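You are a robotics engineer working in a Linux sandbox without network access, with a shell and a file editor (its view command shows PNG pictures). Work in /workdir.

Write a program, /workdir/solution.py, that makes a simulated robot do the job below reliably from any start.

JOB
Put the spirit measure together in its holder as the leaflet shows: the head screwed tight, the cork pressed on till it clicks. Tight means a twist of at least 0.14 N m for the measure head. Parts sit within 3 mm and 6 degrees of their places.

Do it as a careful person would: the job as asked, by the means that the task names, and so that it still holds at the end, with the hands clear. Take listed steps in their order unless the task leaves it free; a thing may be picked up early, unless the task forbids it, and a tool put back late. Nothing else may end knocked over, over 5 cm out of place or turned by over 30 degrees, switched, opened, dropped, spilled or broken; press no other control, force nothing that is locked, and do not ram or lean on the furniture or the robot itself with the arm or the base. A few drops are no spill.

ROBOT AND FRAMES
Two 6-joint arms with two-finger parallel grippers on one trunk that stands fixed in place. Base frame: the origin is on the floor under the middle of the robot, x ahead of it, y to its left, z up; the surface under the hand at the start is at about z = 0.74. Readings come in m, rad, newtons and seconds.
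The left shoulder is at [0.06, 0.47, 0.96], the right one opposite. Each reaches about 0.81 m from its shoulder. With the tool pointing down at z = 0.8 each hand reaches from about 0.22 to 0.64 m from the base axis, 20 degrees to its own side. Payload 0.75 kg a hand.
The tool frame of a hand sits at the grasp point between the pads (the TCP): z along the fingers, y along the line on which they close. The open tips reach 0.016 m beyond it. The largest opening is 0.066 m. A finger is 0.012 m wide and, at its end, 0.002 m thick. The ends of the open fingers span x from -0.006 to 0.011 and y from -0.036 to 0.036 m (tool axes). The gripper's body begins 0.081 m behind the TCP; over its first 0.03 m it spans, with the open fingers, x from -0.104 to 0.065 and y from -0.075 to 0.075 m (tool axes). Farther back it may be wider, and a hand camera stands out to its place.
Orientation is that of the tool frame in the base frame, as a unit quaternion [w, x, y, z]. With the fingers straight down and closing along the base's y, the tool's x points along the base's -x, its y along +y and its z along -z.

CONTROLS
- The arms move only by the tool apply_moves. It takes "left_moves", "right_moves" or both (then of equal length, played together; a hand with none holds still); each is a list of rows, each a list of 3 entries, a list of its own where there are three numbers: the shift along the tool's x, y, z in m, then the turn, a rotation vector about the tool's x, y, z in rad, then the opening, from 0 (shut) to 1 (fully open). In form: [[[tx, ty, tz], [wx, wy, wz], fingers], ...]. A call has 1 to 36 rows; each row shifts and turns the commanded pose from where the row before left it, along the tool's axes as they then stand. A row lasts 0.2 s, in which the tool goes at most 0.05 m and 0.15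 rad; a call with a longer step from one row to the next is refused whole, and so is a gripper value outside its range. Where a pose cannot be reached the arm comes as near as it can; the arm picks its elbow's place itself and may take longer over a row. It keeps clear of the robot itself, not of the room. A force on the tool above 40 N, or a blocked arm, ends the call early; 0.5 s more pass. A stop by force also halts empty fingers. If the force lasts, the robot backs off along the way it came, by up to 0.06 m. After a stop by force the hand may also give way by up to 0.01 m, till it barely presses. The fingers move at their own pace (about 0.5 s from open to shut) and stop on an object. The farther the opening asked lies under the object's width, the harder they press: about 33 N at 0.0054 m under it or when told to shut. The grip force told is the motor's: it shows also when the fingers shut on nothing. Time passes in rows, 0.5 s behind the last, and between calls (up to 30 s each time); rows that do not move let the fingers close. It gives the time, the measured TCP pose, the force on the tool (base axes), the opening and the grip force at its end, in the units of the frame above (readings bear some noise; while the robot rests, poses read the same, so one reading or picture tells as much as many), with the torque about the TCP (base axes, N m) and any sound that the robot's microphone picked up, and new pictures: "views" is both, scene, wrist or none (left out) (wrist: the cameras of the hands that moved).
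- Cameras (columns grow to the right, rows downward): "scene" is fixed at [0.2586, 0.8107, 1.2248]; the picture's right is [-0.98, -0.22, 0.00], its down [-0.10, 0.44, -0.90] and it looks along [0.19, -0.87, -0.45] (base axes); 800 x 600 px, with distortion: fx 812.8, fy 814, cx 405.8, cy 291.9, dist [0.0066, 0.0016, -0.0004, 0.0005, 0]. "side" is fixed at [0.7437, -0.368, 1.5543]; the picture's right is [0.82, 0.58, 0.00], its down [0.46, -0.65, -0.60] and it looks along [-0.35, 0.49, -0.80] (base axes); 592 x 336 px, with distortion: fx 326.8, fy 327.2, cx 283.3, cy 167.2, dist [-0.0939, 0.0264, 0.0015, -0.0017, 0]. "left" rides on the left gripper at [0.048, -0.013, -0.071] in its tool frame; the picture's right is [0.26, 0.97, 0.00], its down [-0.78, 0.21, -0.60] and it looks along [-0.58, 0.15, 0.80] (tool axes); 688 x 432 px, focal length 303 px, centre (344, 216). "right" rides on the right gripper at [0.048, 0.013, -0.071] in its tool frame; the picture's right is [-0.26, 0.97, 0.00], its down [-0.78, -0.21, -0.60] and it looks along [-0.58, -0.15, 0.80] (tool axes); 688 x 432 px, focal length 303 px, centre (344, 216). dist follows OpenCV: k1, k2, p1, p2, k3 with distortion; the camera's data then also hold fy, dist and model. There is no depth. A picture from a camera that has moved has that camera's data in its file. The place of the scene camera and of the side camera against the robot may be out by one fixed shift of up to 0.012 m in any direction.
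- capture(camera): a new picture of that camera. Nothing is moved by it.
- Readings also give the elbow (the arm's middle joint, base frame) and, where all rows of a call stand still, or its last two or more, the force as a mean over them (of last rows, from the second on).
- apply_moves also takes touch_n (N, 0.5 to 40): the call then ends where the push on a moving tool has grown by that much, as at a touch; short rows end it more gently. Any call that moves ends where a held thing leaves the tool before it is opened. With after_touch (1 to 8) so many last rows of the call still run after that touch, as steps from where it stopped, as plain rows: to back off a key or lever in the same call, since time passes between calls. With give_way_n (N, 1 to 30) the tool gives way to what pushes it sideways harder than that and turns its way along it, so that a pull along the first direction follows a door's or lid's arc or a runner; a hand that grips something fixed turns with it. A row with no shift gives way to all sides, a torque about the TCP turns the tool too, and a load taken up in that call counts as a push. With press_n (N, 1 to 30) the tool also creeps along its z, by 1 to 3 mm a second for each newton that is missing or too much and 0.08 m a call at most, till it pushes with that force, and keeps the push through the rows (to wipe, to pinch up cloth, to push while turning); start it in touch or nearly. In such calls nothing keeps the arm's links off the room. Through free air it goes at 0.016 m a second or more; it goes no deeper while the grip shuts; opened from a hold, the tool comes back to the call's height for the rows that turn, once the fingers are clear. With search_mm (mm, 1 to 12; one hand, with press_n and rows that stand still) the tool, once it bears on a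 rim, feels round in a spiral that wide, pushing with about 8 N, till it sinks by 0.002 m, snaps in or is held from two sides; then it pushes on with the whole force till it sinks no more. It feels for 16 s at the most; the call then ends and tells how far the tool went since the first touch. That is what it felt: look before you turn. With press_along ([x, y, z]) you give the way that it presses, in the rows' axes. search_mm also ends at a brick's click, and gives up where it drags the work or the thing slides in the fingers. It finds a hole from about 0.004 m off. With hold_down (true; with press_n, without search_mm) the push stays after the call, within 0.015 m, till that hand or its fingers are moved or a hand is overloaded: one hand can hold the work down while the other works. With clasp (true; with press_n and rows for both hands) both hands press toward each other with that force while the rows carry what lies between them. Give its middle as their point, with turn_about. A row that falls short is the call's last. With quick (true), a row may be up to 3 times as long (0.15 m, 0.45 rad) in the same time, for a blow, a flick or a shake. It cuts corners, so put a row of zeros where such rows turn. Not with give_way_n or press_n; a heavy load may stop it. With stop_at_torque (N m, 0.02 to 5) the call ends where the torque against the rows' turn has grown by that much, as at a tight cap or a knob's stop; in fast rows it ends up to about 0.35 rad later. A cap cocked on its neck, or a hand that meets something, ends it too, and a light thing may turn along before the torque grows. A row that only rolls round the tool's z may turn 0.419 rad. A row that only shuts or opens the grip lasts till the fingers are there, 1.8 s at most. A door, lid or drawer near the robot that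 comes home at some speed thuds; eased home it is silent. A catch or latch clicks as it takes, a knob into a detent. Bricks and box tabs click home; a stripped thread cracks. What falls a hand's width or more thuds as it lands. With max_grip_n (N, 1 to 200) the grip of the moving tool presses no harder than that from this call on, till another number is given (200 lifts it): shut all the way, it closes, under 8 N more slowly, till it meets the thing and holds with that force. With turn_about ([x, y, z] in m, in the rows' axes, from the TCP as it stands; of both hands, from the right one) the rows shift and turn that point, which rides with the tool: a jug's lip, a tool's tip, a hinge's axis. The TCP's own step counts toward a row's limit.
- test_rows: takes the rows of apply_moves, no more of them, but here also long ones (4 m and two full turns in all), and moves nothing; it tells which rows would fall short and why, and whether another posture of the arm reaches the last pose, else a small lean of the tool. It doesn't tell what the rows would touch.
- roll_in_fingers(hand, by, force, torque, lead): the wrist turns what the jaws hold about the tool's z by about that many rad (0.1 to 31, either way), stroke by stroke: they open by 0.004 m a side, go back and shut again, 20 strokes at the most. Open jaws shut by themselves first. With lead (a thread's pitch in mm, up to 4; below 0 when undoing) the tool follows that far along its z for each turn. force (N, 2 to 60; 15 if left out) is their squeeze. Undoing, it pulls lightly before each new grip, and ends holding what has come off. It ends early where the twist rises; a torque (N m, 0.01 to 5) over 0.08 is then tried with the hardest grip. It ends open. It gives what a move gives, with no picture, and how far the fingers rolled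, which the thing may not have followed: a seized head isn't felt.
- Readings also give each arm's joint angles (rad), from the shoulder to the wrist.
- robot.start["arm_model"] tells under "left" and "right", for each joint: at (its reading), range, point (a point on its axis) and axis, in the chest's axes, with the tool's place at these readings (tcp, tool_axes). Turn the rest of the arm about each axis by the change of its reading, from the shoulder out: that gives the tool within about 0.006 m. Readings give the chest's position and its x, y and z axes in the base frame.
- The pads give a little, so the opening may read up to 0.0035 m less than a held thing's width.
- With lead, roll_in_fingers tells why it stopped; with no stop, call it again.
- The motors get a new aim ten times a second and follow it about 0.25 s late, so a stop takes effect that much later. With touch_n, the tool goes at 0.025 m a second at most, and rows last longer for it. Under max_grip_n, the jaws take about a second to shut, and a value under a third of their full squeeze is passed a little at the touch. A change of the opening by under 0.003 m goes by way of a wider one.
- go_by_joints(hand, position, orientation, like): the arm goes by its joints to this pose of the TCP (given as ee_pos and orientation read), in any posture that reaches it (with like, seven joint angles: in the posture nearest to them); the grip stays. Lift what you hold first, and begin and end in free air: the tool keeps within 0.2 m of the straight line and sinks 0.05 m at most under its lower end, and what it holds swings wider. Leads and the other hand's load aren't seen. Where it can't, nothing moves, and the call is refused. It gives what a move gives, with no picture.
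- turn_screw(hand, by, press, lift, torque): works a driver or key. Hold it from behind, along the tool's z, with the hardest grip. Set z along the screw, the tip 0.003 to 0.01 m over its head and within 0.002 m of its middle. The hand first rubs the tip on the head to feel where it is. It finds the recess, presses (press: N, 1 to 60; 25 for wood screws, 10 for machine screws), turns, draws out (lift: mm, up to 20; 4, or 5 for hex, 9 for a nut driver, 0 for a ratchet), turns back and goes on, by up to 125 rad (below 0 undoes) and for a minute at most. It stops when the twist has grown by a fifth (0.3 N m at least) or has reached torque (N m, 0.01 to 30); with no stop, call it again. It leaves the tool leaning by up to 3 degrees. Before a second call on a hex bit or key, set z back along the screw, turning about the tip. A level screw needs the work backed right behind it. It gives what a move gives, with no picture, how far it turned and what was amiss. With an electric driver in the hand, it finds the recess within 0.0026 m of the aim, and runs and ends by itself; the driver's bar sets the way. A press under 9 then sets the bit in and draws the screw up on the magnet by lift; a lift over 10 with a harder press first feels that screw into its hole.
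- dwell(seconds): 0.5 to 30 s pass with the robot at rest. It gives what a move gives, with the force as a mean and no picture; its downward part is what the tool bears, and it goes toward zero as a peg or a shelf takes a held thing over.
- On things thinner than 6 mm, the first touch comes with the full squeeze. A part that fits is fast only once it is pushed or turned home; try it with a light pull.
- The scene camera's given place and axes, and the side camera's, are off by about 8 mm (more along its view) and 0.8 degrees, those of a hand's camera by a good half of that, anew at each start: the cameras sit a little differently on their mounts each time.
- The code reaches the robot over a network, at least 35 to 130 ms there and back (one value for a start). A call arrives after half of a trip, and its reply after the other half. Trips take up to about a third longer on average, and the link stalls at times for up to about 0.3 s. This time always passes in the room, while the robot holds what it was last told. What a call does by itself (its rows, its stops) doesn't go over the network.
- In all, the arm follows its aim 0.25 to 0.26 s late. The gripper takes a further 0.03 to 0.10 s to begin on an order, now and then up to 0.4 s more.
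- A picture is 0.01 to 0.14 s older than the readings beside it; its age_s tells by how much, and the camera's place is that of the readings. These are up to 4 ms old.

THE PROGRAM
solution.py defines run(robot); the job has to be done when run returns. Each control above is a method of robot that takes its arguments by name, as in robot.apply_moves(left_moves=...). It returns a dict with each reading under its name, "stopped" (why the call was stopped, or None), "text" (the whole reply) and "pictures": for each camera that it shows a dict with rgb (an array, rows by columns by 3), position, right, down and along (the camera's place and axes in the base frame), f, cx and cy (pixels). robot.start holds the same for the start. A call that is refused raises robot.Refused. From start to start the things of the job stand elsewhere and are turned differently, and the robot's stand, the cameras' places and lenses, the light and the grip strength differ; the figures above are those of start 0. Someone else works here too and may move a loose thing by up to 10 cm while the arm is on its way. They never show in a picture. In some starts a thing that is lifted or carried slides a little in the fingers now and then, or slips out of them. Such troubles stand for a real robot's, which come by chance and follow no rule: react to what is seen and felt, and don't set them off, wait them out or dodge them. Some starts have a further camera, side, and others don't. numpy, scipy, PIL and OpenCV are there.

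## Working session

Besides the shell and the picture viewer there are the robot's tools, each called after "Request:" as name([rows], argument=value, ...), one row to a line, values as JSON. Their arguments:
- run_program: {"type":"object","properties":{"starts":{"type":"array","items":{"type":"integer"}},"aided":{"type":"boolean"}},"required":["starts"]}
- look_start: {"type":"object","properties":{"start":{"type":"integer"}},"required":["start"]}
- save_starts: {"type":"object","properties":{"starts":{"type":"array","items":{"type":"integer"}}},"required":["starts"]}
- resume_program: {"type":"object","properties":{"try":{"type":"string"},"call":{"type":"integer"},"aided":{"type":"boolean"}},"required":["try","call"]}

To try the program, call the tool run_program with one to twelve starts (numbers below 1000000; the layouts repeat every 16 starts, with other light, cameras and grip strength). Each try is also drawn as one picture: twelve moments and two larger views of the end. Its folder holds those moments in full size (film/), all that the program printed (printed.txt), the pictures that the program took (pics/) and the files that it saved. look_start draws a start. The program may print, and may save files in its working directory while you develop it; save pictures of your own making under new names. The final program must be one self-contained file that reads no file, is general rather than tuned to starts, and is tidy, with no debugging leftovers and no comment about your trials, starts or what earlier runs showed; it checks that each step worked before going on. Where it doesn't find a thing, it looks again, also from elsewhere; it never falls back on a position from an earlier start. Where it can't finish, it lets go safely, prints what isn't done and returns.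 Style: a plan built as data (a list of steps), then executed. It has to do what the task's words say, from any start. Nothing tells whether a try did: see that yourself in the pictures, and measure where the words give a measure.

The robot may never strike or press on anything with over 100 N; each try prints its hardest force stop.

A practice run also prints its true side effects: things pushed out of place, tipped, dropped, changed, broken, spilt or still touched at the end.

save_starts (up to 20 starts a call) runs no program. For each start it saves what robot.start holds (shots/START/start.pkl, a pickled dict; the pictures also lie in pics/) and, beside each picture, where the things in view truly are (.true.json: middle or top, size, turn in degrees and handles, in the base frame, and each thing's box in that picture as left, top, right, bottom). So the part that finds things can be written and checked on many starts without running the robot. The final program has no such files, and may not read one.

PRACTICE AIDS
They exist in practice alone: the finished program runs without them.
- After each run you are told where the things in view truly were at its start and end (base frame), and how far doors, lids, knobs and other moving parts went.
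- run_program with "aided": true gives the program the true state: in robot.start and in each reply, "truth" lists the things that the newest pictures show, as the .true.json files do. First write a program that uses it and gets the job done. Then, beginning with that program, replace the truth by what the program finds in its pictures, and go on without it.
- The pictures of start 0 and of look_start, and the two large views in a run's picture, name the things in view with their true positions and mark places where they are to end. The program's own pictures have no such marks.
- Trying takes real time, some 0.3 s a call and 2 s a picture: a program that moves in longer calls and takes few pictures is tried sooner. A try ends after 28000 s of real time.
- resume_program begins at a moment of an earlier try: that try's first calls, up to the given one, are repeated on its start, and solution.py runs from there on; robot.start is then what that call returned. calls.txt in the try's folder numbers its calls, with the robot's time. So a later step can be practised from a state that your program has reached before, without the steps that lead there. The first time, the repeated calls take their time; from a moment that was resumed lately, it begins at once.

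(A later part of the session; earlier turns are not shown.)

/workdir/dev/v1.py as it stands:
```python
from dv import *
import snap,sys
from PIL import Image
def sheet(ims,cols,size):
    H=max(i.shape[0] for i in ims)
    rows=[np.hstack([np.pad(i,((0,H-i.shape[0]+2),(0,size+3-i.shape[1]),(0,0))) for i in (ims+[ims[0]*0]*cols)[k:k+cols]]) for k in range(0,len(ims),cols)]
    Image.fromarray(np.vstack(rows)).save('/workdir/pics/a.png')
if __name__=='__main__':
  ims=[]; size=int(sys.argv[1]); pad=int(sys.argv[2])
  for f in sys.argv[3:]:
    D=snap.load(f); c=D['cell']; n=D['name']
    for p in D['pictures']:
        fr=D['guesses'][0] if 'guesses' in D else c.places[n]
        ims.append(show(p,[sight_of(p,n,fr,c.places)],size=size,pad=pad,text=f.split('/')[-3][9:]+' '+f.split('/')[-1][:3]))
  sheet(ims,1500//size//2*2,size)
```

```bash
cd /workdir; cat src/70*.py src/80*.py src/82*.py
```

```text
# ---------------------------------------------------------------- calibration on the holder

ERROR_SIGMA = np.array([0.015, 0.015, 0.015, 0.04, 0.04, 0.04] + [0.005] * 3 + [0.008, 0.012, 0.006] + [0.005] * 3 + [0.01] * 3)
VIEW_NOISE = np.array([0.2 * MM] * 3 + [0.002] * 3)
VIEWS_PER_ARM = 6


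def holder_guesses(pictures):
    """Where the holder may be, the likeliest place first."""
    tiles = [standing(*spot) for spot in lattice(np.arange(0.3, 0.7, 0.08), span(0.4, 0.08), np.arange(12) * np.pi / 12)]
    found = []
    for picture in pictures:
        for frame in peaks(sweep("holder", tiles, 0.04, 0.004, [picture], 2.0), 4, 0.03):
            frame, _, tally = refine("holder", frame, [picture], [0.01] * 3 + [0.02, 0.02, 0.2], [5, 4, 3, 2])
            found.append((share(tally), standing(*frame[:2, 3], bearing(frame[:3, 0]))))
    return peaks(found, 5, 0.04)


def see_holder(picture, guess, reach):
    """The holder's pose in a hand camera's frame and its covariance, or None if it doesn't show."""
    turns = [guess @ pose(about_z(turn)) for turn in span(3 * reach, 0.06)]
    frames = [shifted(turned, UP * height) for turned in turns for height in span(reach / 3, 0.006)]
    best = None
    for frame in peaks(sweep("holder", frames, reach, 0.002, [picture], 2.5), 3, 0.002):
        frame, information, tally = refine("holder", frame, [picture], [0.02] * 3 + [0.1] * 3, [6, 5, 4, 3, 2, 2])
        if best is None or share(tally) > best[0]:
            best = share(tally), inverse(picture.pose) @ frame, np.linalg.inv(information) + np.diag(VIEW_NOISE ** 2)
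    return best[1:] if best[0] > 0.5 else None


def see_fingers(arm, pictures):
    """How the camera sits on the hand, from the open fingers in its pictures, and the covariance of that."""
    def sights(x):
        return [Sight(picture, FINGER_EDGES[sign], inverse(arm.mount @ twist(x)) @ pose(None, (0, sign * OPENING / 2, 0)))
                for picture in pictures for sign in (-1, 1)]

    shifts = lattice(span(0.013, 0.0008), span(0.013, 0.0008), span(0.014, 0.002))
    scores = 0
    for sight in sights(np.zeros(6)):
        scores = scores + sight.trace(10).match(shifts, 2.5)[0]
    starts = peaks([(scores[k], pose(None, -shifts[k])) for k in np.argsort(-scores)[:200]], 3, 0.003)
    fits = [fit(sights, ERROR_SIGMA[12:], [6, 4, 3, 2, 2], np.r_[start[:3, 3], 0, 0, 0]) for start in starts]
    x, information, _ = max(fits, key=lambda result: share(result[2]))
    return x, np.linalg.inv(information) * len(pictures)


def mismatch(camera, place, seen):
    off = inverse(camera @ seen) @ place
    return np.r_[off[:3, 3], rotation_vector(off[:3, :3])]


def whitener(covariance):
    return np.linalg.inv(np.linalg.cholesky(covariance))


class Calibration:
    """The errors of both arms, and the places of the things, that best explain all views of them."""

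    def __init__(self, cell):
        self.cell, self.views, self.fingers = cell, [], {}
        self.information = np.diag(1 / np.tile(ERROR_SIGMA, 2) ** 2)

    def columns(self, arm):
        first = 18 * self.cell.arms.index(arm)
        return slice(first, first + 18)

    def places(self, x):
        names = dict.fromkeys(view[1] for view in self.views)
        return {name: pose(about_z(turn) @ self.cell.places[name][:3, :3], self.cell.places[name][:3, 3] + (dx, dy, 0))
                for name, (dx, dy, turn) in zip(names, x[36:].reshape(-1, 3))}

    def residuals(self, x):
        places, rows = self.places(x), [x[:36] / np.tile(ERROR_SIGMA, 2), x[36:]]
        for arm, (mount, covariance) in self.fingers.items():
            rows.append(whitener(covariance) @ (x[self.columns(arm)][12:] - mount))
        cameras = {p: p.arm.camera_at(p.q, x[self.columns(p.arm)]) for p in {view[0] for view in self.views}}
        for picture, name, seen, weight in self.views:
            off = weight @ mismatch(cameras[picture], places[name], seen)
            rows.append(off * np.sqrt(np.log1p(off @ off / 16) / (off @ off / 16 + 1e-12)))
        return np.concatenate(rows)

    def solve(self):
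        x = np.r_[self.cell.arms[0].errors, self.cell.arms[1].errors, np.zeros(3 * len({view[1] for view in self.views}))]
        result = least_squares(self.residuals, x, x_scale=0.01, max_nfev=12, ftol=1e-3)
        self.information = result.jac.T @ result.jac
        for arm in self.cell.arms:
            arm.errors = result.x[self.columns(arm)]
        self.cell.places.update(self.places(result.x))

    def add_landmark(self, name, pictures):
        """Take in the views of a thing that stands on the table; its turn counts for nothing, its size for little."""
        for picture, frame, information, score in judge(name, self.cell.places[name], pictures, self.cell.places):
            if score > 0.4:
                eye = inverse(frame) @ picture.pose[:, 3]
                covariance = np.eye(6)
                covariance[:3, :3] = np.linalg.inv(information)[:3, :3] + np.outer(eye[:3], eye[:3]) * 0.02 ** 2
                covariance[:3, :3] += np.eye(3) * (0.4 * MM) ** 2
                self.views.append((picture, name, inverse(picture.pose) @ frame, whitener(covariance)))

    def next_view(self, arm, plain):
        """The viewpoint that tells the most; a plain one has the holder in the middle of the picture."""
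        holder = self.cell.places["holder"]
        doubt = np.linalg.inv(self.information)[self.columns(arm), self.columns(arm)]

        def gain(q):
            seen = inverse(arm.camera_at(q)) @ holder
            slopes = slopes_of(lambda errors: mismatch(arm.camera_at(q, errors), holder, seen), arm.errors)
            slopes = slopes / VIEW_NOISE[:, None] / (seen[2, 3] / 0.2) ** 2
            return np.linalg.slogdet(np.eye(6) + slopes @ doubt @ slopes.T)[1] - 0.7 * np.abs(q - arm.q).max()

        options = self.cell.viewpoints(arm, holder[:3, 3], (0.19, 0.32), 300, (0, 0.7), 0.1 if plain else 0.4)
        q = max(options, key=gain, default=None)
        if q is None:
            raise Trouble(f"the {arm.side} hand cannot look at the holder")
        return q

    def views_of(self, arm):
        return [view[0] for view in self.views if view[0].arm is arm]

    def add_view(self, arm):
        first = not self.views_of(arm)
        self.cell.travel(arm, self.next_view(arm, first))
        picture = self.cell.picture(arm.side)
        seen = see_holder(picture, self.cell.places["holder"], 0.05 if first else 0.02)
        if seen:
            self.views.append((picture, "holder", seen[0], whitener(seen[1])))
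            self.fingers[arm] = see_fingers(arm, [view.masked(robot=False) for view in self.views_of(arm)[-4:]])
            self.solve()
            picture.update()
        return bool(seen)

    def run(self):
        """Find the holder, and look at it from all round with both hands."""
        cell = self.cell
        for arm in cell.arms:
            arm.grip(OPENING)
        fixed = [cell.picture(name, shot) for name, shot in cell.robot.start["pictures"].items() if name not in SIDES]
        for guess in holder_guesses(fixed):
            cell.places["holder"] = guess
            arm = cell.arms[int(guess[1, 3] < 0)]
            cell.park(arm.partner)
            if any(self.add_view(arm) for _ in range(2)):
                break
        else:
            raise Trouble("the holder is not to be seen")
        for arm in (arm, arm.partner):
            cell.park(arm.partner)
            for _ in range(3 * VIEWS_PER_ARM):
                if len(self.views_of(arm)) < VIEWS_PER_ARM:
                    self.add_view(arm)
            if len(self.views_of(arm)) < VIEWS_PER_ARM:
                raise Trouble(f"the {arm.side} camera does not make out the holder")
# ---------------------------------------------------------------- choosing grips

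@dataclass(frozen=True)
class Part:
    """How a part is held and put in; in millimetres and newtons, and heights are those of its lower end."""
    name: str
    grip: float      # how far up the part the fingers take it
    depth: float     # how far beyond the TCP they touch it
    width: float     # what the jaws then read
    squeeze: float
    base: str        # what it goes on
    seat: float      # where it ends, above that base
    release: float   # above the seat: where it is let go,
    mouth: float     # where the fit gets close,
    clear: float     # where it is clear of everything,
    proud: float     # and how high it may be seen to stand when it is in


PAD = 3.0
TILTS = np.arange(0.1, 1.25, 0.125)
HEADINGS = np.arange(36) * np.pi / 18
HOVER = 0.010
BACK_OFF = 0.07


@dataclass
class Choice:
    """An arm, its tool's pose in the part's frame, and the part's turn about its axis where it is put."""
    cost: float
    arm: Arm
    grasp: np.ndarray
    turn: float


def pad_point(part):
    return np.array([PAD, 0, part.depth]) * MM


def grasp_of(part, heading, tilt):
    turn = pointing(heading, tilt)
    return pose(turn, UP * part.grip * MM - turn @ pad_point(part))


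def jaws_for(part):
    return min(OPENING, (part.width + 22) * MM)


def backed(tool, by):
    return shifted(tool, -by * tool[:3, 2])


def strain(cell, arm, part, tool, rise, ignore, caution=1.0):
    """The cost of working at a tool pose that is left upward and backward; the finger ends may near what is ignored."""
    poses = [tool, shifted(tool, UP * rise), backed(tool, BACK_OFF)]
    slack = min(leeway(arm.joints_for(one)) for one in poses)
    if slack < 0.2 * caution - 0.18:
        return np.inf
    cloud = hand_cloud(arm.side, round(jaws_for(part) / MM))
    ends = cloud[:, 2] > -0.012
    room = cell.distance(apply(tool, cloud[ends]), ignore) + 0.004
    room = min(room, apply(tool, cloud[ends])[:, 2].min() - TABLE + 0.008)
    for one in (tool, shifted(tool, UP * 0.03), backed(tool, 0.035), backed(tool, BACK_OFF)):
        room = min(room, cell.distance(apply(one, cloud[~ends]), [part.name]))
    if room < 0.006 * caution:
        return np.inf
    askew = wrap(bearing(-tool[:3, 0] + tool[:3, 2]) - bearing(tool[:3, 3] - arm.shoulder))
    return np.exp(-slack / 0.1) + 2 * np.exp(-room / 0.008) + 0.05 * askew ** 2 + 2 * tool[2, 1] ** 2


def choose(cell, part, seat, heights, arms=None):
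    """The best way to take a part from where it is to a seat, or None; heights are of release and of clearance."""
    place, best = cell.places[part.name], None
    on_assembly = norm((place - cell.places["holder"])[:2, 3]) < 0.04
    under = [part.name, "table"] + ["board"] * (part.name == "seal") + cell.built * on_assembly
    release, rise = shifted(seat, UP * heights[0]), heights[1] - heights[0] + HOVER + 0.005
    keyed = part.name == "body" and heights[1] > 0
    for arm, tilt in [(arm, tilt) for arm in arms or cell.arms for tilt in TILTS]:
        headings = HEADINGS if place[2, 2] > 0.45 else [bearing(place[2, :3]) + np.pi]
        grasps = [grasp_of(part, heading, tilt) for heading in headings]
        taking = np.array([strain(cell, arm, part, place @ grasp, 0.04, under) for grasp in grasps])
        if taking.min() < np.inf:
            putting = np.array([strain(cell, arm, part, release @ grasp_of(part, heading, tilt), rise,
                                       cell.built + [part.name, "table"]) for heading in HEADINGS])
            turns = wrap(HEADINGS - np.array(headings)[:, None])
            costs = taking[:, None] + putting + 0.5 * (tilt - 0.3) ** 2
            if keyed:
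                costs[np.abs(wrap(turns, np.pi)) > 0.09] = np.inf
                turns = np.round(turns / np.pi) * np.pi
            i, j = np.unravel_index(costs.argmin(), costs.shape)
            if costs[i, j] < (best.cost if best else np.inf):
                best = Choice(costs[i, j], arm, grasps[i], turns[i, j])
    return best


def seat_of(cell, part):
    return cell.places[part.base] @ pose(None, UP * part.seat * MM)


def choose_fitting(cell, part):
    return choose(cell, part, seat_of(cell, part), (part.release * MM, part.clear * MM))
# ---------------------------------------------------------------- watching the work

NUDGE = [0.001] * 3 + [0.004] * 3
SWAY = [0.0005, 0.0005, 0.0002, 0.004, 0.004, 0.004]
SHOWN = 0.3
CLOSE_UP = {"spring": "coil"}
SPIN = {"body": 0.03, "spring": 0.3}
SIZE_DOUBT = 0.02
HANGING = {"seal": (0.25, 0.5, 0.75, 1.0), "spring": (0.25,), "chamber": (0.12,), "body": (0.12,)}


def turned(frame, turn, centre=None):
    """A pose turned by a rotation vector in the room's axes, about a point or else about its own origin."""
    centre = frame[:3, 3] if centre is None else centre
    return pose(rotation(turn) @ frame[:3, :3], centre + rotation(turn) @ (frame[:3, 3] - centre))


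def lean_of(frame):
    return float(np.arccos(np.clip(frame[2, 2], -1, 1)))


def sight_up(cell, arm, name):
    """Correct a loose part's place by a picture from the hand that is about to take it."""
    picture, frame = cell.picture(arm.side), cell.places[name]
    keep("sight_up", cell, name=name, pictures=[picture])  #D
    turns = span(0.15, 0.05) if name == "body" or lean_of(frame) > 0.5 else [0]
    frames = [turned(frame, UP * turn) for turn in turns]

    def fitted(start):
        def moved(x):
            return shifted(turned(start, UP * x[3]), x[:3])

        x, _, tally = fit(lambda x: [sight_of(picture, name, moved(x), cell.places)],
                          [0.002, 0.002, 0.0007, 0.05 if len(turns) > 1 else 1e-4], [5, 4, 3, 2])
        return share(tally) * min(1, 0.5 + np.mean(tint_match(name, moved(x), np.zeros((1, 3)), picture))), moved(x)

    starts = [max(sweep(name, frames, within, 0.001, [picture], 2.0, cell.places), key=lambda pair: pair[0])[1]
              for within in (0, 0.002, 0.005, 0.012)]
    score, place = max(map(fitted, starts), key=lambda pair: pair[0])
    log("  sight", name, round(score, 2), np.round((place - frame)[:3, 3] * 1e3, 1))  #D
    if score < SHOWN:
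        raise Lost(name, frame[:3, 3])
    cell.places[name] = place


def lined_up(picture, anchors, others):
    """The picture, with its camera shifted so that the anchors show where they are known to be."""
    shifts = lattice(span(0.003, 0.0005), span(0.003, 0.0005), [0])
    agreement = np.zeros(len(shifts))
    for name, frame in anchors.items():
        sight = sight_of(picture, name, frame, others).trace()
        agreement += sight.match(shifts, 1.5)[0] if len(sight.points) else 0
    best = shifts[np.argmax(agreement * (1 - 0.1 * (shifts ** 2).sum(1) / 0.003 ** 2))]
    return picture.moved(picture.pose @ pose(None, -best))


def steadied(pictures, built, solid):
    """The pictures, with their cameras so placed that the assembly shows where it is known to be.

    Each camera may be slightly off, and the body may have moved in the holder, which counts as a move of them all.
    """
    anchors = {name: frame for name, frame in built.items() if name in ("holder", "body", "head")}
    pictures = [lined_up(picture, anchors, solid) for picture in pictures]
    foot = built.get("body", built["holder"])

    def views(x, swayed):
        sway = foot @ twist(x[:6] * swayed) @ inverse(foot)
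        return [picture.moved(sway @ shifted(turned(picture.pose, nudge[3:], foot[:3, 3] + UP * 0.07), nudge[:3]))
                for picture, nudge in zip(pictures, x[6:].reshape(-1, 6))]

    def sights(x):
        return [sight_of(view, name, frame, solid) for name, frame in anchors.items() for view in views(x, name != "holder")]

    x, _, tally = fit(sights, SWAY + NUDGE * len(pictures), [4, 3, 2, 2])
    keep("anchors", None, sights=sights(x))  #D
    log("  anchors", " ".join("%d/%d" % tuple(t) for t in tally), end="")  #D
    return views(x, True)


def observe(cell, name, guesses, shifts, pictures):
    """The pose of a part at the assembly, and how well it shows; it is near one of some guesses, likeliest the first."""
    keep("observe", cell, name=name, guesses=guesses, shifts=shifts, pictures=pictures)  #D
    built = {other: cell.places[other] for other in cell.built if other != name}
    solid = {other: frame for other, frame in built.items() if other != "spring"}
    pictures = steadied(pictures, built, {**solid, name: guesses[0]})
    shape = CLOSE_UP.get(name, name)

    def oddness(frame, shift):
        return 8 * np.minimum(np.linalg.norm(shift, axis=-1), 0.008) + 0.15 * min(0.4, np.arccos(min(1, frame[:3, 2] @ guesses[0][:3, 2])))

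    def fitted(start):
        def frame_at(x):
            return shifted(turned(start, start[:3, :3] @ x[3:6], middle(name, start)), x[:3])

        def sights(x):
            frame = frame_at(x)
            return [sight_of(view, shape, shifted(frame, (middle(name, start) - view.pose[:3, 3]) * nearer), solid)
                    for view, nearer in zip(pictures, x[6:])]

        sigma = [0.002] * 3 + [0.03, 0.03, SPIN.get(name, 1e-4)] + [SIZE_DOUBT] * len(pictures)
        x, _, tally = fit(sights, sigma, [3, 2, 2, 2] if shape == name else [2, 1.5, 1.5])
        weights = np.minimum(tally[:, 1], 40) + 1e-9
        score = weights @ [share(one) for one in tally] / weights.sum()
        return score - oddness(frame_at(x), frame_at(x)[:3, 3] - guesses[0][:3, 3]), score, frame_at(x), tally, sights(x), x

    scores = np.array([scan(shape, guess, shifts, pictures, 1.5, solid) - oddness(guess, shifts) for guess in guesses])
    order = np.unravel_index(np.argsort(-scores, None)[:300], scores.shape)
    starts = peaks([(scores[i, j], shifted(guesses[i], shifts[j])) for i, j in zip(*order)], 4, 0.002)
    _, score, frame, tally, sights, x = max(map(fitted, starts + guesses[:1]), key=lambda result: result[0])
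    keep("overlay", cell, name=name, sights=sights)  #D
    log(" |", name, " ".join("%d/%d" % tuple(t) for t in tally), "moved", np.round((frame - guesses[0])[:3, 3] * 1e3, 1), "axis", frame[:2, 2].round(2), "size", (x[6:] * 100).round(1))  #D
    return frame, score


def watch(cell, arm, name, frame):
    """Take the other hand to where its camera sees a part from the side, across this hand's line of sight."""
    observer, target = arm.partner, frame[:3, 3] + frame[:3, 2] * HEIGHT[name] / 4
    across = unit(np.cross(target - arm.camera_at(arm.q)[:3, 3], UP))

    def promise(q):
        ray = target - observer.camera_at(q)[:3, 3]
        return (across @ unit(ray * (1, 1, 0.5))) ** 4 / (ray @ ray)

    def worth(q):
        view = copy.copy(observer.view)
        view.cover, view.postures = view.cover.copy(), {arm: (arm.q, arm.width), observer: (q, OPENING)}
        view.update()
        built = {other: cell.places[other] for other in cell.built}
        sights = [sight_of(view, other, place, {**built, name: frame}).trace()
                  for other, place in ((name, frame), (PARTS[name].base, built[PARTS[name].base]))]
        return promise(q) * np.prod([np.sqrt(np.abs(sight.normals[:, 0]).sum() + 1) for sight in sights])

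    options = sorted(cell.viewpoints(observer, target, (0.16, 0.33), 600, (0.3, 1.3)), key=promise)[-25:]
    if not options:
        raise Trouble(f"the {observer.side} hand cannot watch the {name}")
    cell.travel(observer, max(options, key=worth), OPENING)
    log("  watch", len(options), np.round(observer.camera_at(observer.q)[:3, 3] - target, 2), "own", np.round(arm.camera_at(arm.q)[:3, 3] - target, 2))  #D


def phases(name, frames):
    """Guesses for a part's pose, with those added that a spring's unknown turn calls for."""
    return [frame @ pose(about_z(turn)) for frame in frames for turn in ((0, 2.1, 4.2) if name in CLOSE_UP else (0,))]


def measure_load(cell, arm, slid=0.008, leant=0.3, trust=1.0):
    """See how the part sits in the hand, at the assembly; it may have slid and leant that far.

    A small change, which may be noise, is taken over only as far as it is trusted.
    """
    pictures = [cell.picture(side) for side in (arm.side, arm.partner.side)]
    tool, name = arm.tool_at(pictures[0].q), arm.load
    before, pads = tool @ arm.held, apply(tool, pad_point(PARTS[name]))
    guesses = [turned(before, tool[:3, 1] * lean, pads) for lean in sorted(span(leant, 0.06), key=abs)]
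    shifts = lattice(span(slid, 0.001), span(0.002, 0.001), span(slid, 0.001)) @ tool[:3, :3].T
    frame, score = observe(cell, name, phases(name, guesses), shifts, pictures)
    audit(cell, name, frame, cell.robot.last)  #D
    if score > SHOWN:
        same = apart(before, frame)[0] < 0.0025 and before[:3, 2] @ frame[:3, 2] > np.cos(0.07)
        arm.held = inverse(tool) @ (between(before, frame, trust) if same else frame)
    return score > SHOWN


def measure_seated(cell, part):
    """See how a part that was let go sits in the assembly, or hangs on its rim; None if it doesn't show there."""
    seat, pictures = seat_of(cell, part), [cell.picture(side) for side in SIDES]
    square = pose(cell.places[part.name][:3, :3] if part.name == "body" else seat[:3, :3], seat[:3, 3])
    heights = np.arange(30 if part.name == "spring" else -10, part.mouth + 3) * MM
    results = [observe(cell, part.name, phases(part.name, [square]), lattice(span(0.002, 0.001), span(0.002, 0.001), heights), pictures)]
    if part.name in HANGING and results[0][1] < 0.45:
        top = shifted(seat, UP * (part.mouth - 2) * MM)
        guesses = [turned(top, about_z(way)[:, 0] * lean) for lean in HANGING[part.name] for way in HEADINGS[::2]]
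        results.append(observe(cell, part.name, [top] + guesses, lattice(*[span(0.006, 0.0012)] * 3), pictures))
    frame, score = max(results, key=lambda result: result[1])
    audit(cell, part.name, frame, cell.robot.last)  #D
    return frame if score > SHOWN else None
```

```bash
cd /workdir; cat src/85*.py src/87*.py src/95*.py dev/tail2.py dev/hooks.py
```

```text
# ---------------------------------------------------------------- taking and putting

TRIES = [(0, 0), (0, 0), (1, 0), (-1, 0), (0, 0.7), (0, -0.7), (2, 0), (-2, 0), (0.7, 0.7), (-0.7, -0.7), (0, 0)]


def take(cell, part, choice):
    """Go up to a part along the fingers, grip it and lift it."""
    arm, name, pads = choice.arm, part.name, pad_point(part)
    cell.park(arm.partner)
    cell.travel(arm, arm.joints_for(backed(cell.places[name] @ choice.grasp, BACK_OFF)), jaws_for(part))
    sight_up(cell, arm, name)
    arm.follow([arm.joints_for(backed(cell.places[name] @ choice.grasp, back)) for back in (0.056, 0.042, 0.03)])
    sight_up(cell, arm, name)
    tool = cell.places[name] @ choice.grasp
    arrived = arm.creep(apply(tool, pads), pads, tool[:3, 2], 0.9 * MM)
    if arrived:
        held = inverse(arm.tool) @ cell.places[name]
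        arm.grip(0, part.squeeze)
    log("  grip", name, arrived, arm.width, arm.reply[arm.side + "_grip_force"])  #D
    if not arrived or abs(arm.width - part.width * MM) > 0.003:
        withdraw(arm, part)
        raise Lost(name, cell.places[name][:3, 3])
    arm.load, arm.load_width = name, arm.width
    arm.held = shifted(held, [0, -apply(held, UP * part.grip * MM)[1], 0])
    del cell.places[name]
    arm.slide(arm.tool[:3, 3] + UP * 0.035, TCP)


def withdraw(arm, part):
    """Open the hand and draw it back along the fingers."""
    arm.load = None
    arm.grip(jaws_for(part))
    arm.slide(backed(arm.tool, BACK_OFF)[:3, 3], TCP, 0.012)


def square_tool(cell, arm, part, stay):
    """The tool's pose that has the held part square on its seat, turned as suits the arm; it would rather stay as it is."""
    seat = seat_of(cell, part)
    seen = seat[:3, :3].T @ (arm.tool @ arm.held)[:3, :3]
    now = np.arctan2(seen[1, 0] - seen[0, 1], seen[0, 0] + seen[1, 1])
    turns = np.array([0, np.pi]) if part.name == "body" else now + HEADINGS
    tools = [seat @ pose(about_z(turn)) @ inverse(arm.held) for turn in turns]
    rise = (part.clear - part.release) * MM + HOVER
    costs = np.array([strain(cell, arm, part, shifted(tool, UP * part.release * MM), rise, cell.built + ["table"], 0.6)
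                      for tool in tools]) + stay * (np.abs(wrap(turns - now)) > 0.1)
    if not np.isfinite(costs.min()):
        raise Trouble(f"the {part.name} sits badly in the hand")
    return tools[costs.argmin()]


def height_of(cell, arm, part):
    """How far the held part is above its seat."""
    return (arm.tool @ arm.held - seat_of(cell, part))[2, 3]


def lift_to(cell, arm, part, height):
    """Raise the held part straight up to a height over its seat."""
    for _ in range(12):
        rest = height - height_of(cell, arm, part)
        if rest < 0.002:
            return
        arm.slide(apply(arm.tool, arm.held[:3, 3]) + UP * min(rest, 0.012), arm.held[:3, 3], 0.004)


def carry(cell, arm, part, stay):
    """Bring the held part to hang clear over its seat, and the other hand to watch it."""
    tool = shifted(square_tool(cell, arm, part, stay), UP * (part.clear * MM + HOVER))
    cell.travel(arm, arm.joints_for(tool))
    watch(cell, arm, part.name, tool @ arm.held)
    measure_load(cell, arm)


def line_up(cell, arm, part, height):
    """Hold the part square over its seat, at some height."""
    for k in range(6):
        tool = shifted(square_tool(cell, arm, part, 2.0), UP * height)
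        distance, angle = apart(arm.tool, tool)
        askew = rotation_vector(tool[:3, :3] @ arm.tool[:3, :3].T)
        if distance < 0.005 and abs(askew[2]) < 0.01 and norm(askew[:2]) < 0.025:
            break
        if angle > 0.4:
            lift_to(cell, arm, part, part.clear * MM + HOVER)
            carry(cell, arm, part, 2.0)
        else:
            arm.follow([arm.joints_for(between(arm.tool, tool, share)) for share in (0.5, 1)])
            if angle > 0.06:
                measure_load(cell, arm, 0.004, 0.12, 0.6)
    log("  line_up", k, askew.round(3), "tilt", round(np.arccos(-arm.tool[2, 2]), 2))  #D


def let_down(cell, arm, part, centre):
    """Lower the held part over a centre, until it is where it is let go or bears on something with a few newtons."""
    end = arm.held[:3, 3]
    arm.slide(apply(arm.tool, end) - UP * MM, end)
    slack, waited = arm.aim[2, 3] - height_of(cell, arm, part), 0
    trace = []  #D
    for _ in range(40):
        height, miss = height_of(cell, arm, part), (centre - apply(arm.tool, end)) * (1, 1, 0)
        spare = 0.008 - (slack + height - arm.aim[2, 3])
        trace.append(np.r_[-miss[:2], height, 0.008 - spare] * 1e3)  #D
        waited = waited + 1 if spare < MM else 0
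        if height < (part.release + 1.5) * MM or waited > 4:
            break
        inside = height < (part.mouth - 3) * MM
        if inside:
            miss *= max(0, 1 - 0.8 * MM / (norm(miss) + 1e-9))
        elif waited:
            miss += about_z(1.6 * waited)[:, 0] * MM
        arm.send([shifted(arm.aim, 0.7 * miss - UP * np.clip(spare, 0, (1.2 + inside) * MM))], free=False)
    log("  down", len(trace), " ".join("%.1f,%.1f,%.0f,%.0f" % tuple(t) for t in trace[::len(trace) // 7 + 1] + trace[-1:]))  #D


def insert(cell, arm, part):
    """Put the held part in, down to where it is let go. Where it meets the rim, lift it and try a little to the side."""
    seat, near = seat_of(cell, part)[:3, 3], (part.mouth + 8) * MM
    for attempt, offset in enumerate(TRIES):
        line_up(cell, arm, part, near if attempt else part.clear * MM + HOVER)
        sideways = arm.tool[:3, 1]
        centre = seat + np.array(offset) * MM @ np.array([np.cross(sideways, UP), sideways])
        if height_of(cell, arm, part) < near + 0.004 or arm.creep(centre + UP * near, arm.held[:3, 3], -UP, 1.2 * MM):
            measure_load(cell, arm, 0.004, 0.12, 0.6)
            arm.creep(centre + UP * (part.mouth + 3.5) * MM, arm.held[:3, 3], -UP, 0.7 * MM)
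            if part.release >= part.mouth:
                for _ in range(2):
                    measure_load(cell, arm, 0.003, 0.06, 0.6)
                    arm.settle(centre + UP * part.mouth * MM, arm.held[:3, 3], 0.25 * MM)
                audit(cell, part.name, arm.tool @ arm.held, cell.robot.capture(camera=arm.side))  #D
                return
            let_down(cell, arm, part, centre)
            if height_of(cell, arm, part) < (part.mouth - 4) * MM:
                measure_load(cell, arm, 0.006, 0.3, 0.3)
            log("  in", np.round((arm.tool @ arm.held - seat_of(cell, part))[:3, 3] * 1e3, 1), "axis", (arm.tool @ arm.held)[:2, 2].round(2), "t", arm.reply["time"])  #D
            if height_of(cell, arm, part) < (part.mouth - 3) * MM and lean_of(arm.tool @ arm.held) < 0.15:
                return
        lift_to(cell, arm, part, near)
        measure_load(cell, arm, trust=0.6)
    raise Trouble(f"the {part.name} does not go in")


def is_seated(cell, part, frame):
    off = (frame - seat_of(cell, part))[:3, 3]
    return norm(off[:2]) < 0.004 and off[2] < part.proud * MM and lean_of(frame) < 0.2


def fit_once(cell, part):
    """Take a part from where it is and put it in its place; gives whether it is seen to sit there."""
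    choice = choose_fitting(cell, part)
    if choice is None:
        raise Trouble(f"the {part.name} cannot be reached")
    arm = choice.arm
    log("FIT", part.name, arm.side, round(choice.cost, 2), "tilt", round(np.arccos(-choice.grasp[2, 2]), 2), "t", arm.reply["time"])  #D
    take(cell, part, choice)
    carry(cell, arm, part, 0.0)
    insert(cell, arm, part)
    if part.name == "cork":
        press_home(cell, arm, part)
    cell.places[part.name] = arm.tool @ arm.held
    withdraw(arm, part)
    frame = measure_seated(cell, part)
    log("SEATED", None if frame is None else (np.round((frame - seat_of(cell, part))[:3, 3] * 1e3, 1), round(lean_of(frame), 2)))  #D
    if frame is not None and not is_seated(cell, part, frame):
        cell.places[part.name] = frame
        return False
    cell.places[part.name] = frame if part.name in ("body", "head") and frame is not None else seat_of(cell, part)
    cell.built.append(part.name)
    return True


def fit_part(cell, part):
    for _ in range(4):
        try:
            if fit_once(cell, part):
                return
        except Lost as lost:
            log("LOST", lost.name)  #D
            find_again(cell, lost.name, lost.near)
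    raise Trouble(f"the {part.name} does not stay in its place")
# ---------------------------------------------------------------- screwing and pressing

TIGHT = 0.2
STROKE_STEP = 0.09


def steer(arm, goal, gain):
    """The commanded pose, corrected toward a pose of the tool in all but its height."""
    turn = rotation_vector(goal[:3, :3] @ arm.tool[:3, :3].T)
    return shifted(turned(arm.aim, gain * turn), gain * (goal - arm.tool)[:3, 3] * (1, 1, 0))


def press_home(cell, arm, part):
    """Press the held part straight down, ever harder, until it clicks."""
    goal, start, clicked = arm.tool, arm.force, False
    for count in range(1, 25):
        arm.send([arm.pushing(steer(arm, goal, 0.6), arm.held[:3, 3], -UP * 1.5)], free=False)
        clicked = "click" in arm.reply["text"]
        log("  press", count, np.round((arm.tool - goal)[:3, 3] * 1e3, 1), round(height_of(cell, arm, part) * 1e3, 1), arm.force - start, "lead", (arm.lead * 1e3).round(), arm.reply["stopped"], notes(arm.reply))  #D
        if clicked or arm.reply["stopped"] or (arm.force - start)[2] > 32:
            break
    arm.send([between(arm.aim, forward(arm.q + DROOP), share) for share in (0.3, 0.6, 1)], free=False)
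    return clicked


def stroke_plan(cell, part):
    """The arm and the tool's poses, in the part's frame, for the longest clockwise stroke round the seated part."""
    best, place = (-np.inf, None, None), cell.places[part.name]
    for arm in cell.arms:
        for tilt in TILTS[:5]:
            costs = np.array([strain(cell, arm, part, place @ grasp_of(part, heading, tilt), 0.01, cell.built) for heading in HEADINGS])
            for first, count in lattice(np.arange(36), np.arange(4, 11)).astype(int):
                worth = 0.2 * count - costs[(first - np.arange(count + 1)) % 36].max() - tilt
                if worth > best[0]:
                    headings = HEADINGS[first] - np.arange(0, count * HEADINGS[1], STROKE_STEP)
                    best = worth, arm, [grasp_of(part, heading, tilt) for heading in headings]
    if best[1] is None:
        raise Trouble(f"the {part.name} cannot be turned")
    return best[1:]


def screw_tight(cell, part):
    """Turn the seated part clockwise, stroke by stroke, until it is tight."""
    arm, grasps = stroke_plan(cell, part)
    pads = pad_point(part)
    log("SCREW", arm.side, len(grasps), "tilt", round(np.arccos(-grasps[0][2, 2]), 2), "t", arm.reply["time"])  #D
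    cell.park(arm.partner)
    cell.travel(arm, arm.joints_for(backed(cell.places[part.name] @ grasps[0], BACK_OFF)), OPENING)
    arm.follow([arm.joints_for(backed(cell.places[part.name] @ grasps[0], back)) for back in (0.056, 0.042, 0.03)])
    sight_up(cell, arm, part.name)
    place = cell.places[part.name]
    total = 0
    arm.grip(OPENING)
    for stroke in range(20):
        tool = place @ grasps[0]
        arm.creep(apply(tool, pads), pads, tool[:3, 2], 1.2 * MM)
        arm.send([arm.aim], jaws=0, free=False)
        start, t0 = arm.tool, arm.reply["time"]
        log("  stroke", stroke, "w", arm.width, "m", arm.reply[arm.side + "_moment"][2], end=" ")  #D
        free = arm.follow([arm.joints_for(shifted(place @ grasp, -UP * 0.003)) for grasp in grasps], free=False, stop_at_torque=TIGHT)
        turn = -rotation_vector(arm.tool[:3, :3] @ start[:3, :3].T)[2]
        total += turn
        log("turn %.2f %.2f dt %.1f" % (turn, total, arm.reply["time"] - t0), "w", arm.width, "m", arm.reply[arm.side + "_moment"][2], "f", arm.force, "off", np.round((apply(arm.tool, pads) - apply(tool, pads)) * 1e3, 1), notes(arm.reply))  #D
        slipped = arm.width < (part.width - 3) * MM
        arm.send([arm.aim], jaws=OPENING, free=False)
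        audit(cell, part.name, place, cell.robot.capture(camera=arm.side))  #D
        if slipped or (not free and turn < 0.3):
            break
        back = [grasps[min(round(turn / STROKE_STEP * share), len(grasps) - 1)] for share in np.linspace(1, 0, int(turn / 0.12) + 2)[1:]]
        arm.follow([arm.joints_for(place @ grasp) for grasp in back])
    withdraw(arm, part)
    watch(cell, arm, part.name, place)
    frame = measure_seated(cell, part)
    log("SCREWED", None if frame is None else np.round((frame - seat_of(cell, part))[:3, 3] * 1e3, 1))  #D
    if frame is None:
        raise Trouble(f"the {part.name} is not to be seen on the body")
    cell.places[part.name] = frame
# ---------------------------------------------------------------- the job

BODY = Part("body", 78, 4, 17.1, 200, "holder", 8, 0, 11, 14, 4)
SPRING = Part("spring", 16.5, 11, 10.5, 20, "body", 46, 40, 48, 48, 20)
PLUNGER = Part("plunger", 38, 9, 10.6, 200, "body", 55, 14, 27, 39, 5)
SEAL = Part("seal", 2.5, 12.5, 40.5, 3, "body", 46, 48, 48, 55, 38)
CHAMBER = Part("chamber", 26, 6, 40.5, 20, "body", 50.5, -0.5, 5, 50, 3.5)
HEAD = Part("head", 15, 6, 49.8, 200, "body", 85, 0, 9, 16, 4.5)
CORK = Part("cork", 13, 10, 23, 200, "head", 26, 3, 25, 25, 3)
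PARTS = {part.name: part for part in (BODY, SPRING, PLUNGER, SEAL, CHAMBER, HEAD, CORK)}
def run(robot):
    cell,first=begin(robot)
    steps=[(survey,)]+[(fit_part,p) for p in (BODY,SPRING,PLUNGER,SEAL,CHAMBER,HEAD)]+[(screw_tight,HEAD),(fit_part,CORK)]
    try:
        for k,(f,*a) in enumerate(steps):
            if k<first: continue
            if k>first: checkpoint(cell,k)
            for attempt in range(3):
                try: f(cell,*a); break
                except Lost as e: log('LOST',e.name); find_again(cell,e.name,e.near)
        checkpoint(cell,len(steps))
    except Exception as e: log(traceback.format_exc()); print('FAIL',k,repr(e))
    for c in ('scene',): cell.robot.capture(camera=c)
    print('t',cell.arms[0].reply['time'],'cpu',round(time.process_time()))
# ---- dev hooks (text is appended to the program)
import sys,time,os,pickle,traceback; sys.path.insert(0,'/workdir/dev')
import rec,snap
np.set_printoptions(precision=4,suppress=True,linewidth=250)
_LOG=[None]; _K=[0]
def notes(r): return [l[:150] for l in r['text'].split('\n') if l and not l.startswith(('left_','right_','chest','time','truth')) and 'joints allow' not in l]
def log(*a,**k):
    if _LOG[0] is None: _LOG[0]=open('log.txt','w')
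    print(*a,file=_LOG[0],flush=True,**k)
def keep(tag,cell,**kw):
    if tag=='overlay': return
    _K[0]+=1; os.makedirs('keep',exist_ok=True)
    snap.dump(dict(kw,cell=cell,n=getattr(cell.robot,'n',0),time=cell.arms[0].reply['time']),f"keep/{_K[0]:03d}_{tag}_{kw.get('name','')}.pkl")
def begin(robot,source=None):
    """a fresh cell, or the checkpoint of an earlier try"""
    t=robot.start['time']; robot=rec.Recorder(robot)
    if t<1: return Cell(robot),0
    D=snap.checkpoint(t,robot.start,globals()); cell=D['cell']; cell.robot=robot
    for a in cell.arms: a.robot=robot; a.read(robot.start)
    return cell,D['step']
def checkpoint(cell,step):
    cell.arms[0].read(cell.robot.dwell(seconds=0.5)); cell.arms[1].read(cell.arms[0].reply); r=cell.arms[0].reply
    keep('check',cell,name=str(step),step=step); log('CHECK step',step,'call',cell.robot.n,'t',r['time'],'cpu',round(time.process_time()))

def audit(cell,name,frame,r):
    T={t['name'].split()[-1]:t for t in r.get('truth') or [] if isinstance(t,dict)} if not isinstance(r.get('truth'),dict) else {t['name'].split()[-1]:t for t in r['truth']['things']}
    if name in T:
        t=T[name]; e=(middle(name,frame)-t['centre'])*1e3; b=(middle('body',cell.places['body'])-T['body']['centre'])*1e3 if 'body' in T and 'body' in cell.built else 0*e
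        log('   TRUE',name,t['centre'],t['yaw'],t['tilt'],'err',e.round(1),'body err',b.round(1),T.get('body',{}).get('tilt'))
```

```bash
cd /workdir; cat dev/v3.py dev/rec.py dev/snap.py dev/t9.py; ls runs; ls runs/021_start26 runs/021_start26/keep | head -80
```

```text
"""rerun observe on kept states and draw the fitted outlines: v3.py size run:start:num ..."""
from v1 import *
import lib
np.set_printoptions(precision=2,suppress=True,linewidth=200)
def files(args):
    for a in args:
        r,s,ns=a.split(':')
        for n in ns.split(','): yield glob.glob(f'../runs/{int(r):03d}_start{s}*/keep/{int(n):03d}_*')[0]
O={}
lib.keep=lambda tag,cell,**k: O.__setitem__(tag,k.get('sights'))
def tiles(f,n,fr,size):
    S=O['overlay']; A=O['anchors']; m=len(A)//2; ims=[]
    for k in (0,1):
        ss=[S[k]]+A[k::2]; p=ss[0].picture
        ctr=p.pixels(apply(inverse(p.pose),middle(n,fr)-UP*.008)); half=max(.03,HEIGHT[n]*.75,RADIUS[n]*1.6)*p.focal[0]/norm(p.pose[:3,3]-fr[:3,3]); z=size/2/half
        M=np.array([[z,0,size/2-z*ctr[0]],[0,z,size/2-z*ctr[1]]]); im=cv2.warpAffine((255*(p.image/255)**.65).astype(np.uint8),M,(size,size),flags=cv2.INTER_CUBIC)
        for j,s in enumerate(ss):
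            for u in s.trace(3).pixels@M[:,:2].T+M[:,2]: cv2.circle(im,(int(u[0]*16),int(u[1]*16)),9,[(0,255,0),(255,0,255),(255,255,0),(0,255,255)][j%4],-1,cv2.LINE_AA,4)
        cv2.putText(im,f.split('/')[2][9:]+' '+f.split('/')[-1][:3],(2,12),0,.42,(255,255,255)); ims.append(im)
    return ims
if __name__=='__main__':
  size=int(sys.argv[1]); ims=[]
  lib.log=lambda *a,**k: print(*a,**k)
  for f in files(sys.argv[2:]):
    D=snap.load(f); c=D['cell']; n=D['name']; print(f.split('/')[2][9:],f.split('/')[-1][:3],end='')
    fr,sc=observe(c,n,D['guesses'],D['shifts'],D['pictures']); ims+=tiles(f,n,fr,size)
  sheet(ims,1500//size//2*2,size)
"""dev only: record every call of a try, replay it offline"""
import pickle, copy, os, time, numpy as np, cv2
def check(kw):
    for k in ('left_moves','right_moves'):
        if k in kw:
            A=np.array([np.r_[r[0],r[1],r[2]] for r in kw[k]],float)
            if not (np.isfinite(A).all() and 1<=len(A)<=36 and np.linalg.norm(A[:,:3],axis=1).max()<=.05 and np.linalg.norm(A[:,3:6],axis=1).max()<=.15 and A[:,6].min()>=0 and A[:,6].max()<=1): raise SystemExit(f'bad rows {A}')
class Recorder:
    def __init__(s, robot):
        import resource
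        try: resource.setrlimit(resource.RLIMIT_CPU,(900,900)); resource.setrlimit(resource.RLIMIT_DATA,(int(2.5e9),)*2)
        except Exception: pass
        s.robot=robot; s.Refused=robot.Refused; s.f=open('rec.pkl','wb'); s.n=0; s.far=0; s.t0=time.time(); s.start=robot.start; s.put('start',{},robot.start)
    def put(s,name,kw,r):
        if isinstance(r,dict):
            r=dict(r)
            if 'pictures' in r: r['pictures']={k:dict(p,rgb=cv2.imencode('.png',p['rgb'],[cv2.IMWRITE_PNG_COMPRESSION,1])[1]) for k,p in r['pictures'].items()}
        pickle.dump((name,kw,r),s.f); s.f.flush()
    def note(s,tag,**kw): s.put('note',kw,tag)
    def __getattr__(s,name):
        def call(**kw):
            s.n+=1; check(kw)
            if s.n>1500 or s.far>12 or time.time()-s.t0>2700 or time.process_time()>700: raise SystemExit('dev limit')
            try: r=getattr(s.robot,name)(**kw)
            except s.Refused as e: s.put(name,kw,'REFUSED '+str(e)); raise
            s.last=r; s.put(name,kw,r); s.far+='out of reach' in r.get('text',''); return r
        return call
def unpack(r):
    if isinstance(r,dict) and 'pictures' in r:
        r=dict(r); r['pictures']={k:dict(p,rgb=cv2.imdecode(p['rgb'],1)) for k,p in r['pictures'].items()}
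    return r
def load(run):
    import glob
    d=run if os.path.isdir(str(run)) else sorted(glob.glob(f'/workdir/runs/{int(run):03d}_*'))[0]
    out=[]
    with open(d+'/rec.pkl','rb') as f:
        while True:
            try: out.append(pickle.load(f))
            except (EOFError,pickle.UnpicklingError): return out
class End(BaseException): pass
class Replay:
    class Refused(Exception): pass
    def __init__(s,run,stop=None):
        s.log=[e for e in load(run) if e[0]!='note']; s.start=unpack(s.log[0][2]); s.n=0; s.stop=stop or len(s.log)
    def note(s,*a,**k): pass
    def __getattr__(s,name):
        def call(**kw):
            s.n+=1
            if s.n>=min(s.stop,len(s.log)): raise End('end of record')
            n,k,r=s.log[s.n]
            if n!=name or k.keys()!=kw.keys() or k.get('camera')!=kw.get('camera'): raise End(f'diverged at {s.n}: {n} {list(k)} / {name} {list(kw)}')
            if isinstance(r,str): raise s.Refused(r)
            return unpack(r)
        return call
"""dev only: light pickles of the program's state"""
import pickle,glob,cv2,numpy as np,sys,io
def _make(cls): return _G[0][cls].__new__(_G[0][cls])
_G=[None]
def _setpic(o,st):
    o.__dict__.update(st); o.image=cv2.imdecode(st['image'],-1).astype(np.float32)/64; o.cover=cv2.imdecode(st['cover'],-1).astype(np.float32)/7000; o.cover[o.cover>8.9]=9; o.maps={}
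def _set(o,st): o.__dict__.update(st)
class P(pickle.Pickler):
    def reducer_override(s,o):
        n=type(o).__name__
        if isinstance(o,type) or n not in ('Picture','Arm','Cell','Choice','Part'): return NotImplemented
        st=dict(o.__dict__)
        if n=='Picture':
            st['image']=cv2.imencode('.png',(np.round(o.image*4)*16).astype(np.uint16))[1]; st['cover']=cv2.imencode('.png',(o.cover*7000).astype(np.uint16))[1]; st['maps']={}
            return _make,(n,),st,None,None,_setpic
        if 'robot' in st: st['robot']=None
        if n=='Arm':
            st['reply']={k:v for k,v in o.reply.items() if k not in('pictures','truth')}
            if not s.full: st['view']=None
        return _make,(n,),st,None,None,_set
def dump(o,f):
    with open(f,'wb') as h: p=P(h); p.full='check' in f; p.dump(o)
def load(f,G=None):
    if G is None:
        import lib; G=vars(lib)
    _G[0]=G
    return pickle.load(open(f,'rb'))
def checkpoint(t,start,G):
    import re
    for lg in sorted(glob.glob('/workdir/runs/*/log.txt'),reverse=True):
        for m in re.finditer(r'CHECK step (\d+) call \d+ t ([\d.]+)',open(lg).read()):
            if abs(float(m[2])-t)<.5:
                D=load(glob.glob(lg[:-7]+f'keep/*_check_{m[1]}.pkl')[-1],G)
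                if all(np.linalg.norm(np.subtract(D['cell'].arms[0].reply[k+'_ee_pos'],start[k+'_ee_pos']))<.004 for k in('left','right')): return D
    raise SystemExit('no checkpoint')
from dv import *
import mock,sys,os,snap
sys.path.insert(0,'/workdir'); import solution as S
os.makedirs('/tmp/m',exist_ok=True); os.chdir('/tmp/m')
s=int(sys.argv[1]); m=mock.Mock(s); D=pickle.load(open(f'/tmp/surv{s}.pkl','rb'))
cap=m.capture
def capture(camera):
    r=cap(camera)
    if camera in SIDES:
        T=shifted(forward(m.q[camera]),m.A[camera].shoulder)@m.A[camera].mount
        r['pictures']={camera:dict(r['pictures'][camera],position=T[:3,3],right=T[:3,0],down=T[:3,1],along=T[:3,2])}
    return r
m.capture=capture; m.dwell=lambda seconds:m.reply()
am=m.apply_moves; W=[0]
def apply_moves(**kw):
    am(**kw)
    for k in SIDES: m.w[k]=max(m.w[k],W[0])
    return m.reply()
m.apply_moves=apply_moves
def survey(cell):
    cell.places=dict(D['places']); cell.surveyed=True
    for a,e in zip(cell.arms,D['errors']): a.errors=e; a.view=cell.picture(a.side)
S.survey=survey; S.SHOWN=-1
su,ob=S.sight_up,S.observe
def sight_up(cell,arm,name):
    p=cell.places[name]; su(cell,arm,name); cell.places[name]=p; W[0]=S.PARTS[name].width*MM
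def observe(cell,name,guesses,shifts,pictures):
    P=dict(cell.places); t=time.time(); ob(cell,name,guesses,shifts,pictures); S.log('  cpu',round(time.time()-t,1)); cell.places=P; return guesses[0],1
S.sight_up,S.observe=sight_up,observe
S.Cell.robot=None; S.run(m); print(m.calls,m.rows)
002_start14
003_start0
004_start0
005_start0
006_start0
007_start0
008_start0
009_start0
010_start0
011_start1
011_start14
011_start3
011_start9
012_start0
012_start10
012_start11
012_start12
012_start13
012_start15
012_start2
012_start4
012_start5
012_start6
012_start7
012_start8
013_start0
013_start10
013_start2
013_start3
013_start6
013_start7
014_start0
014_start7
015_start7
016_start2
016_start7
017_start7
018_start1
018_start4
019_start0
019_start10
019_start2
020_start0
020_start10
020_start2
020_start5
021_start16
021_start18
021_start19
021_start21
021_start23
021_start26
runs/021_start26:
calls.txt
film
film.png
keep
log.txt
pics
printed.txt
rec.pkl
solution.py

runs/021_start26/keep:
001_check_1.pkl
002_sight_up_body.pkl
003_sight_up_body.pkl
004_observe_body.pkl
005_observe_body.pkl
006_observe_body.pkl
007_observe_body.pkl
008_observe_body.pkl
009_observe_body.pkl
010_observe_body.pkl
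011_observe_body.pkl
012_observe_body.pkl
013_observe_body.pkl
014_observe_body.pkl
015_observe_body.pkl
016_observe_body.pkl
017_observe_body.pkl
018_observe_body.pkl
019_observe_body.pkl
020_observe_body.pkl
021_observe_body.pkl
022_observe_body.pkl
023_observe_body.pkl
```

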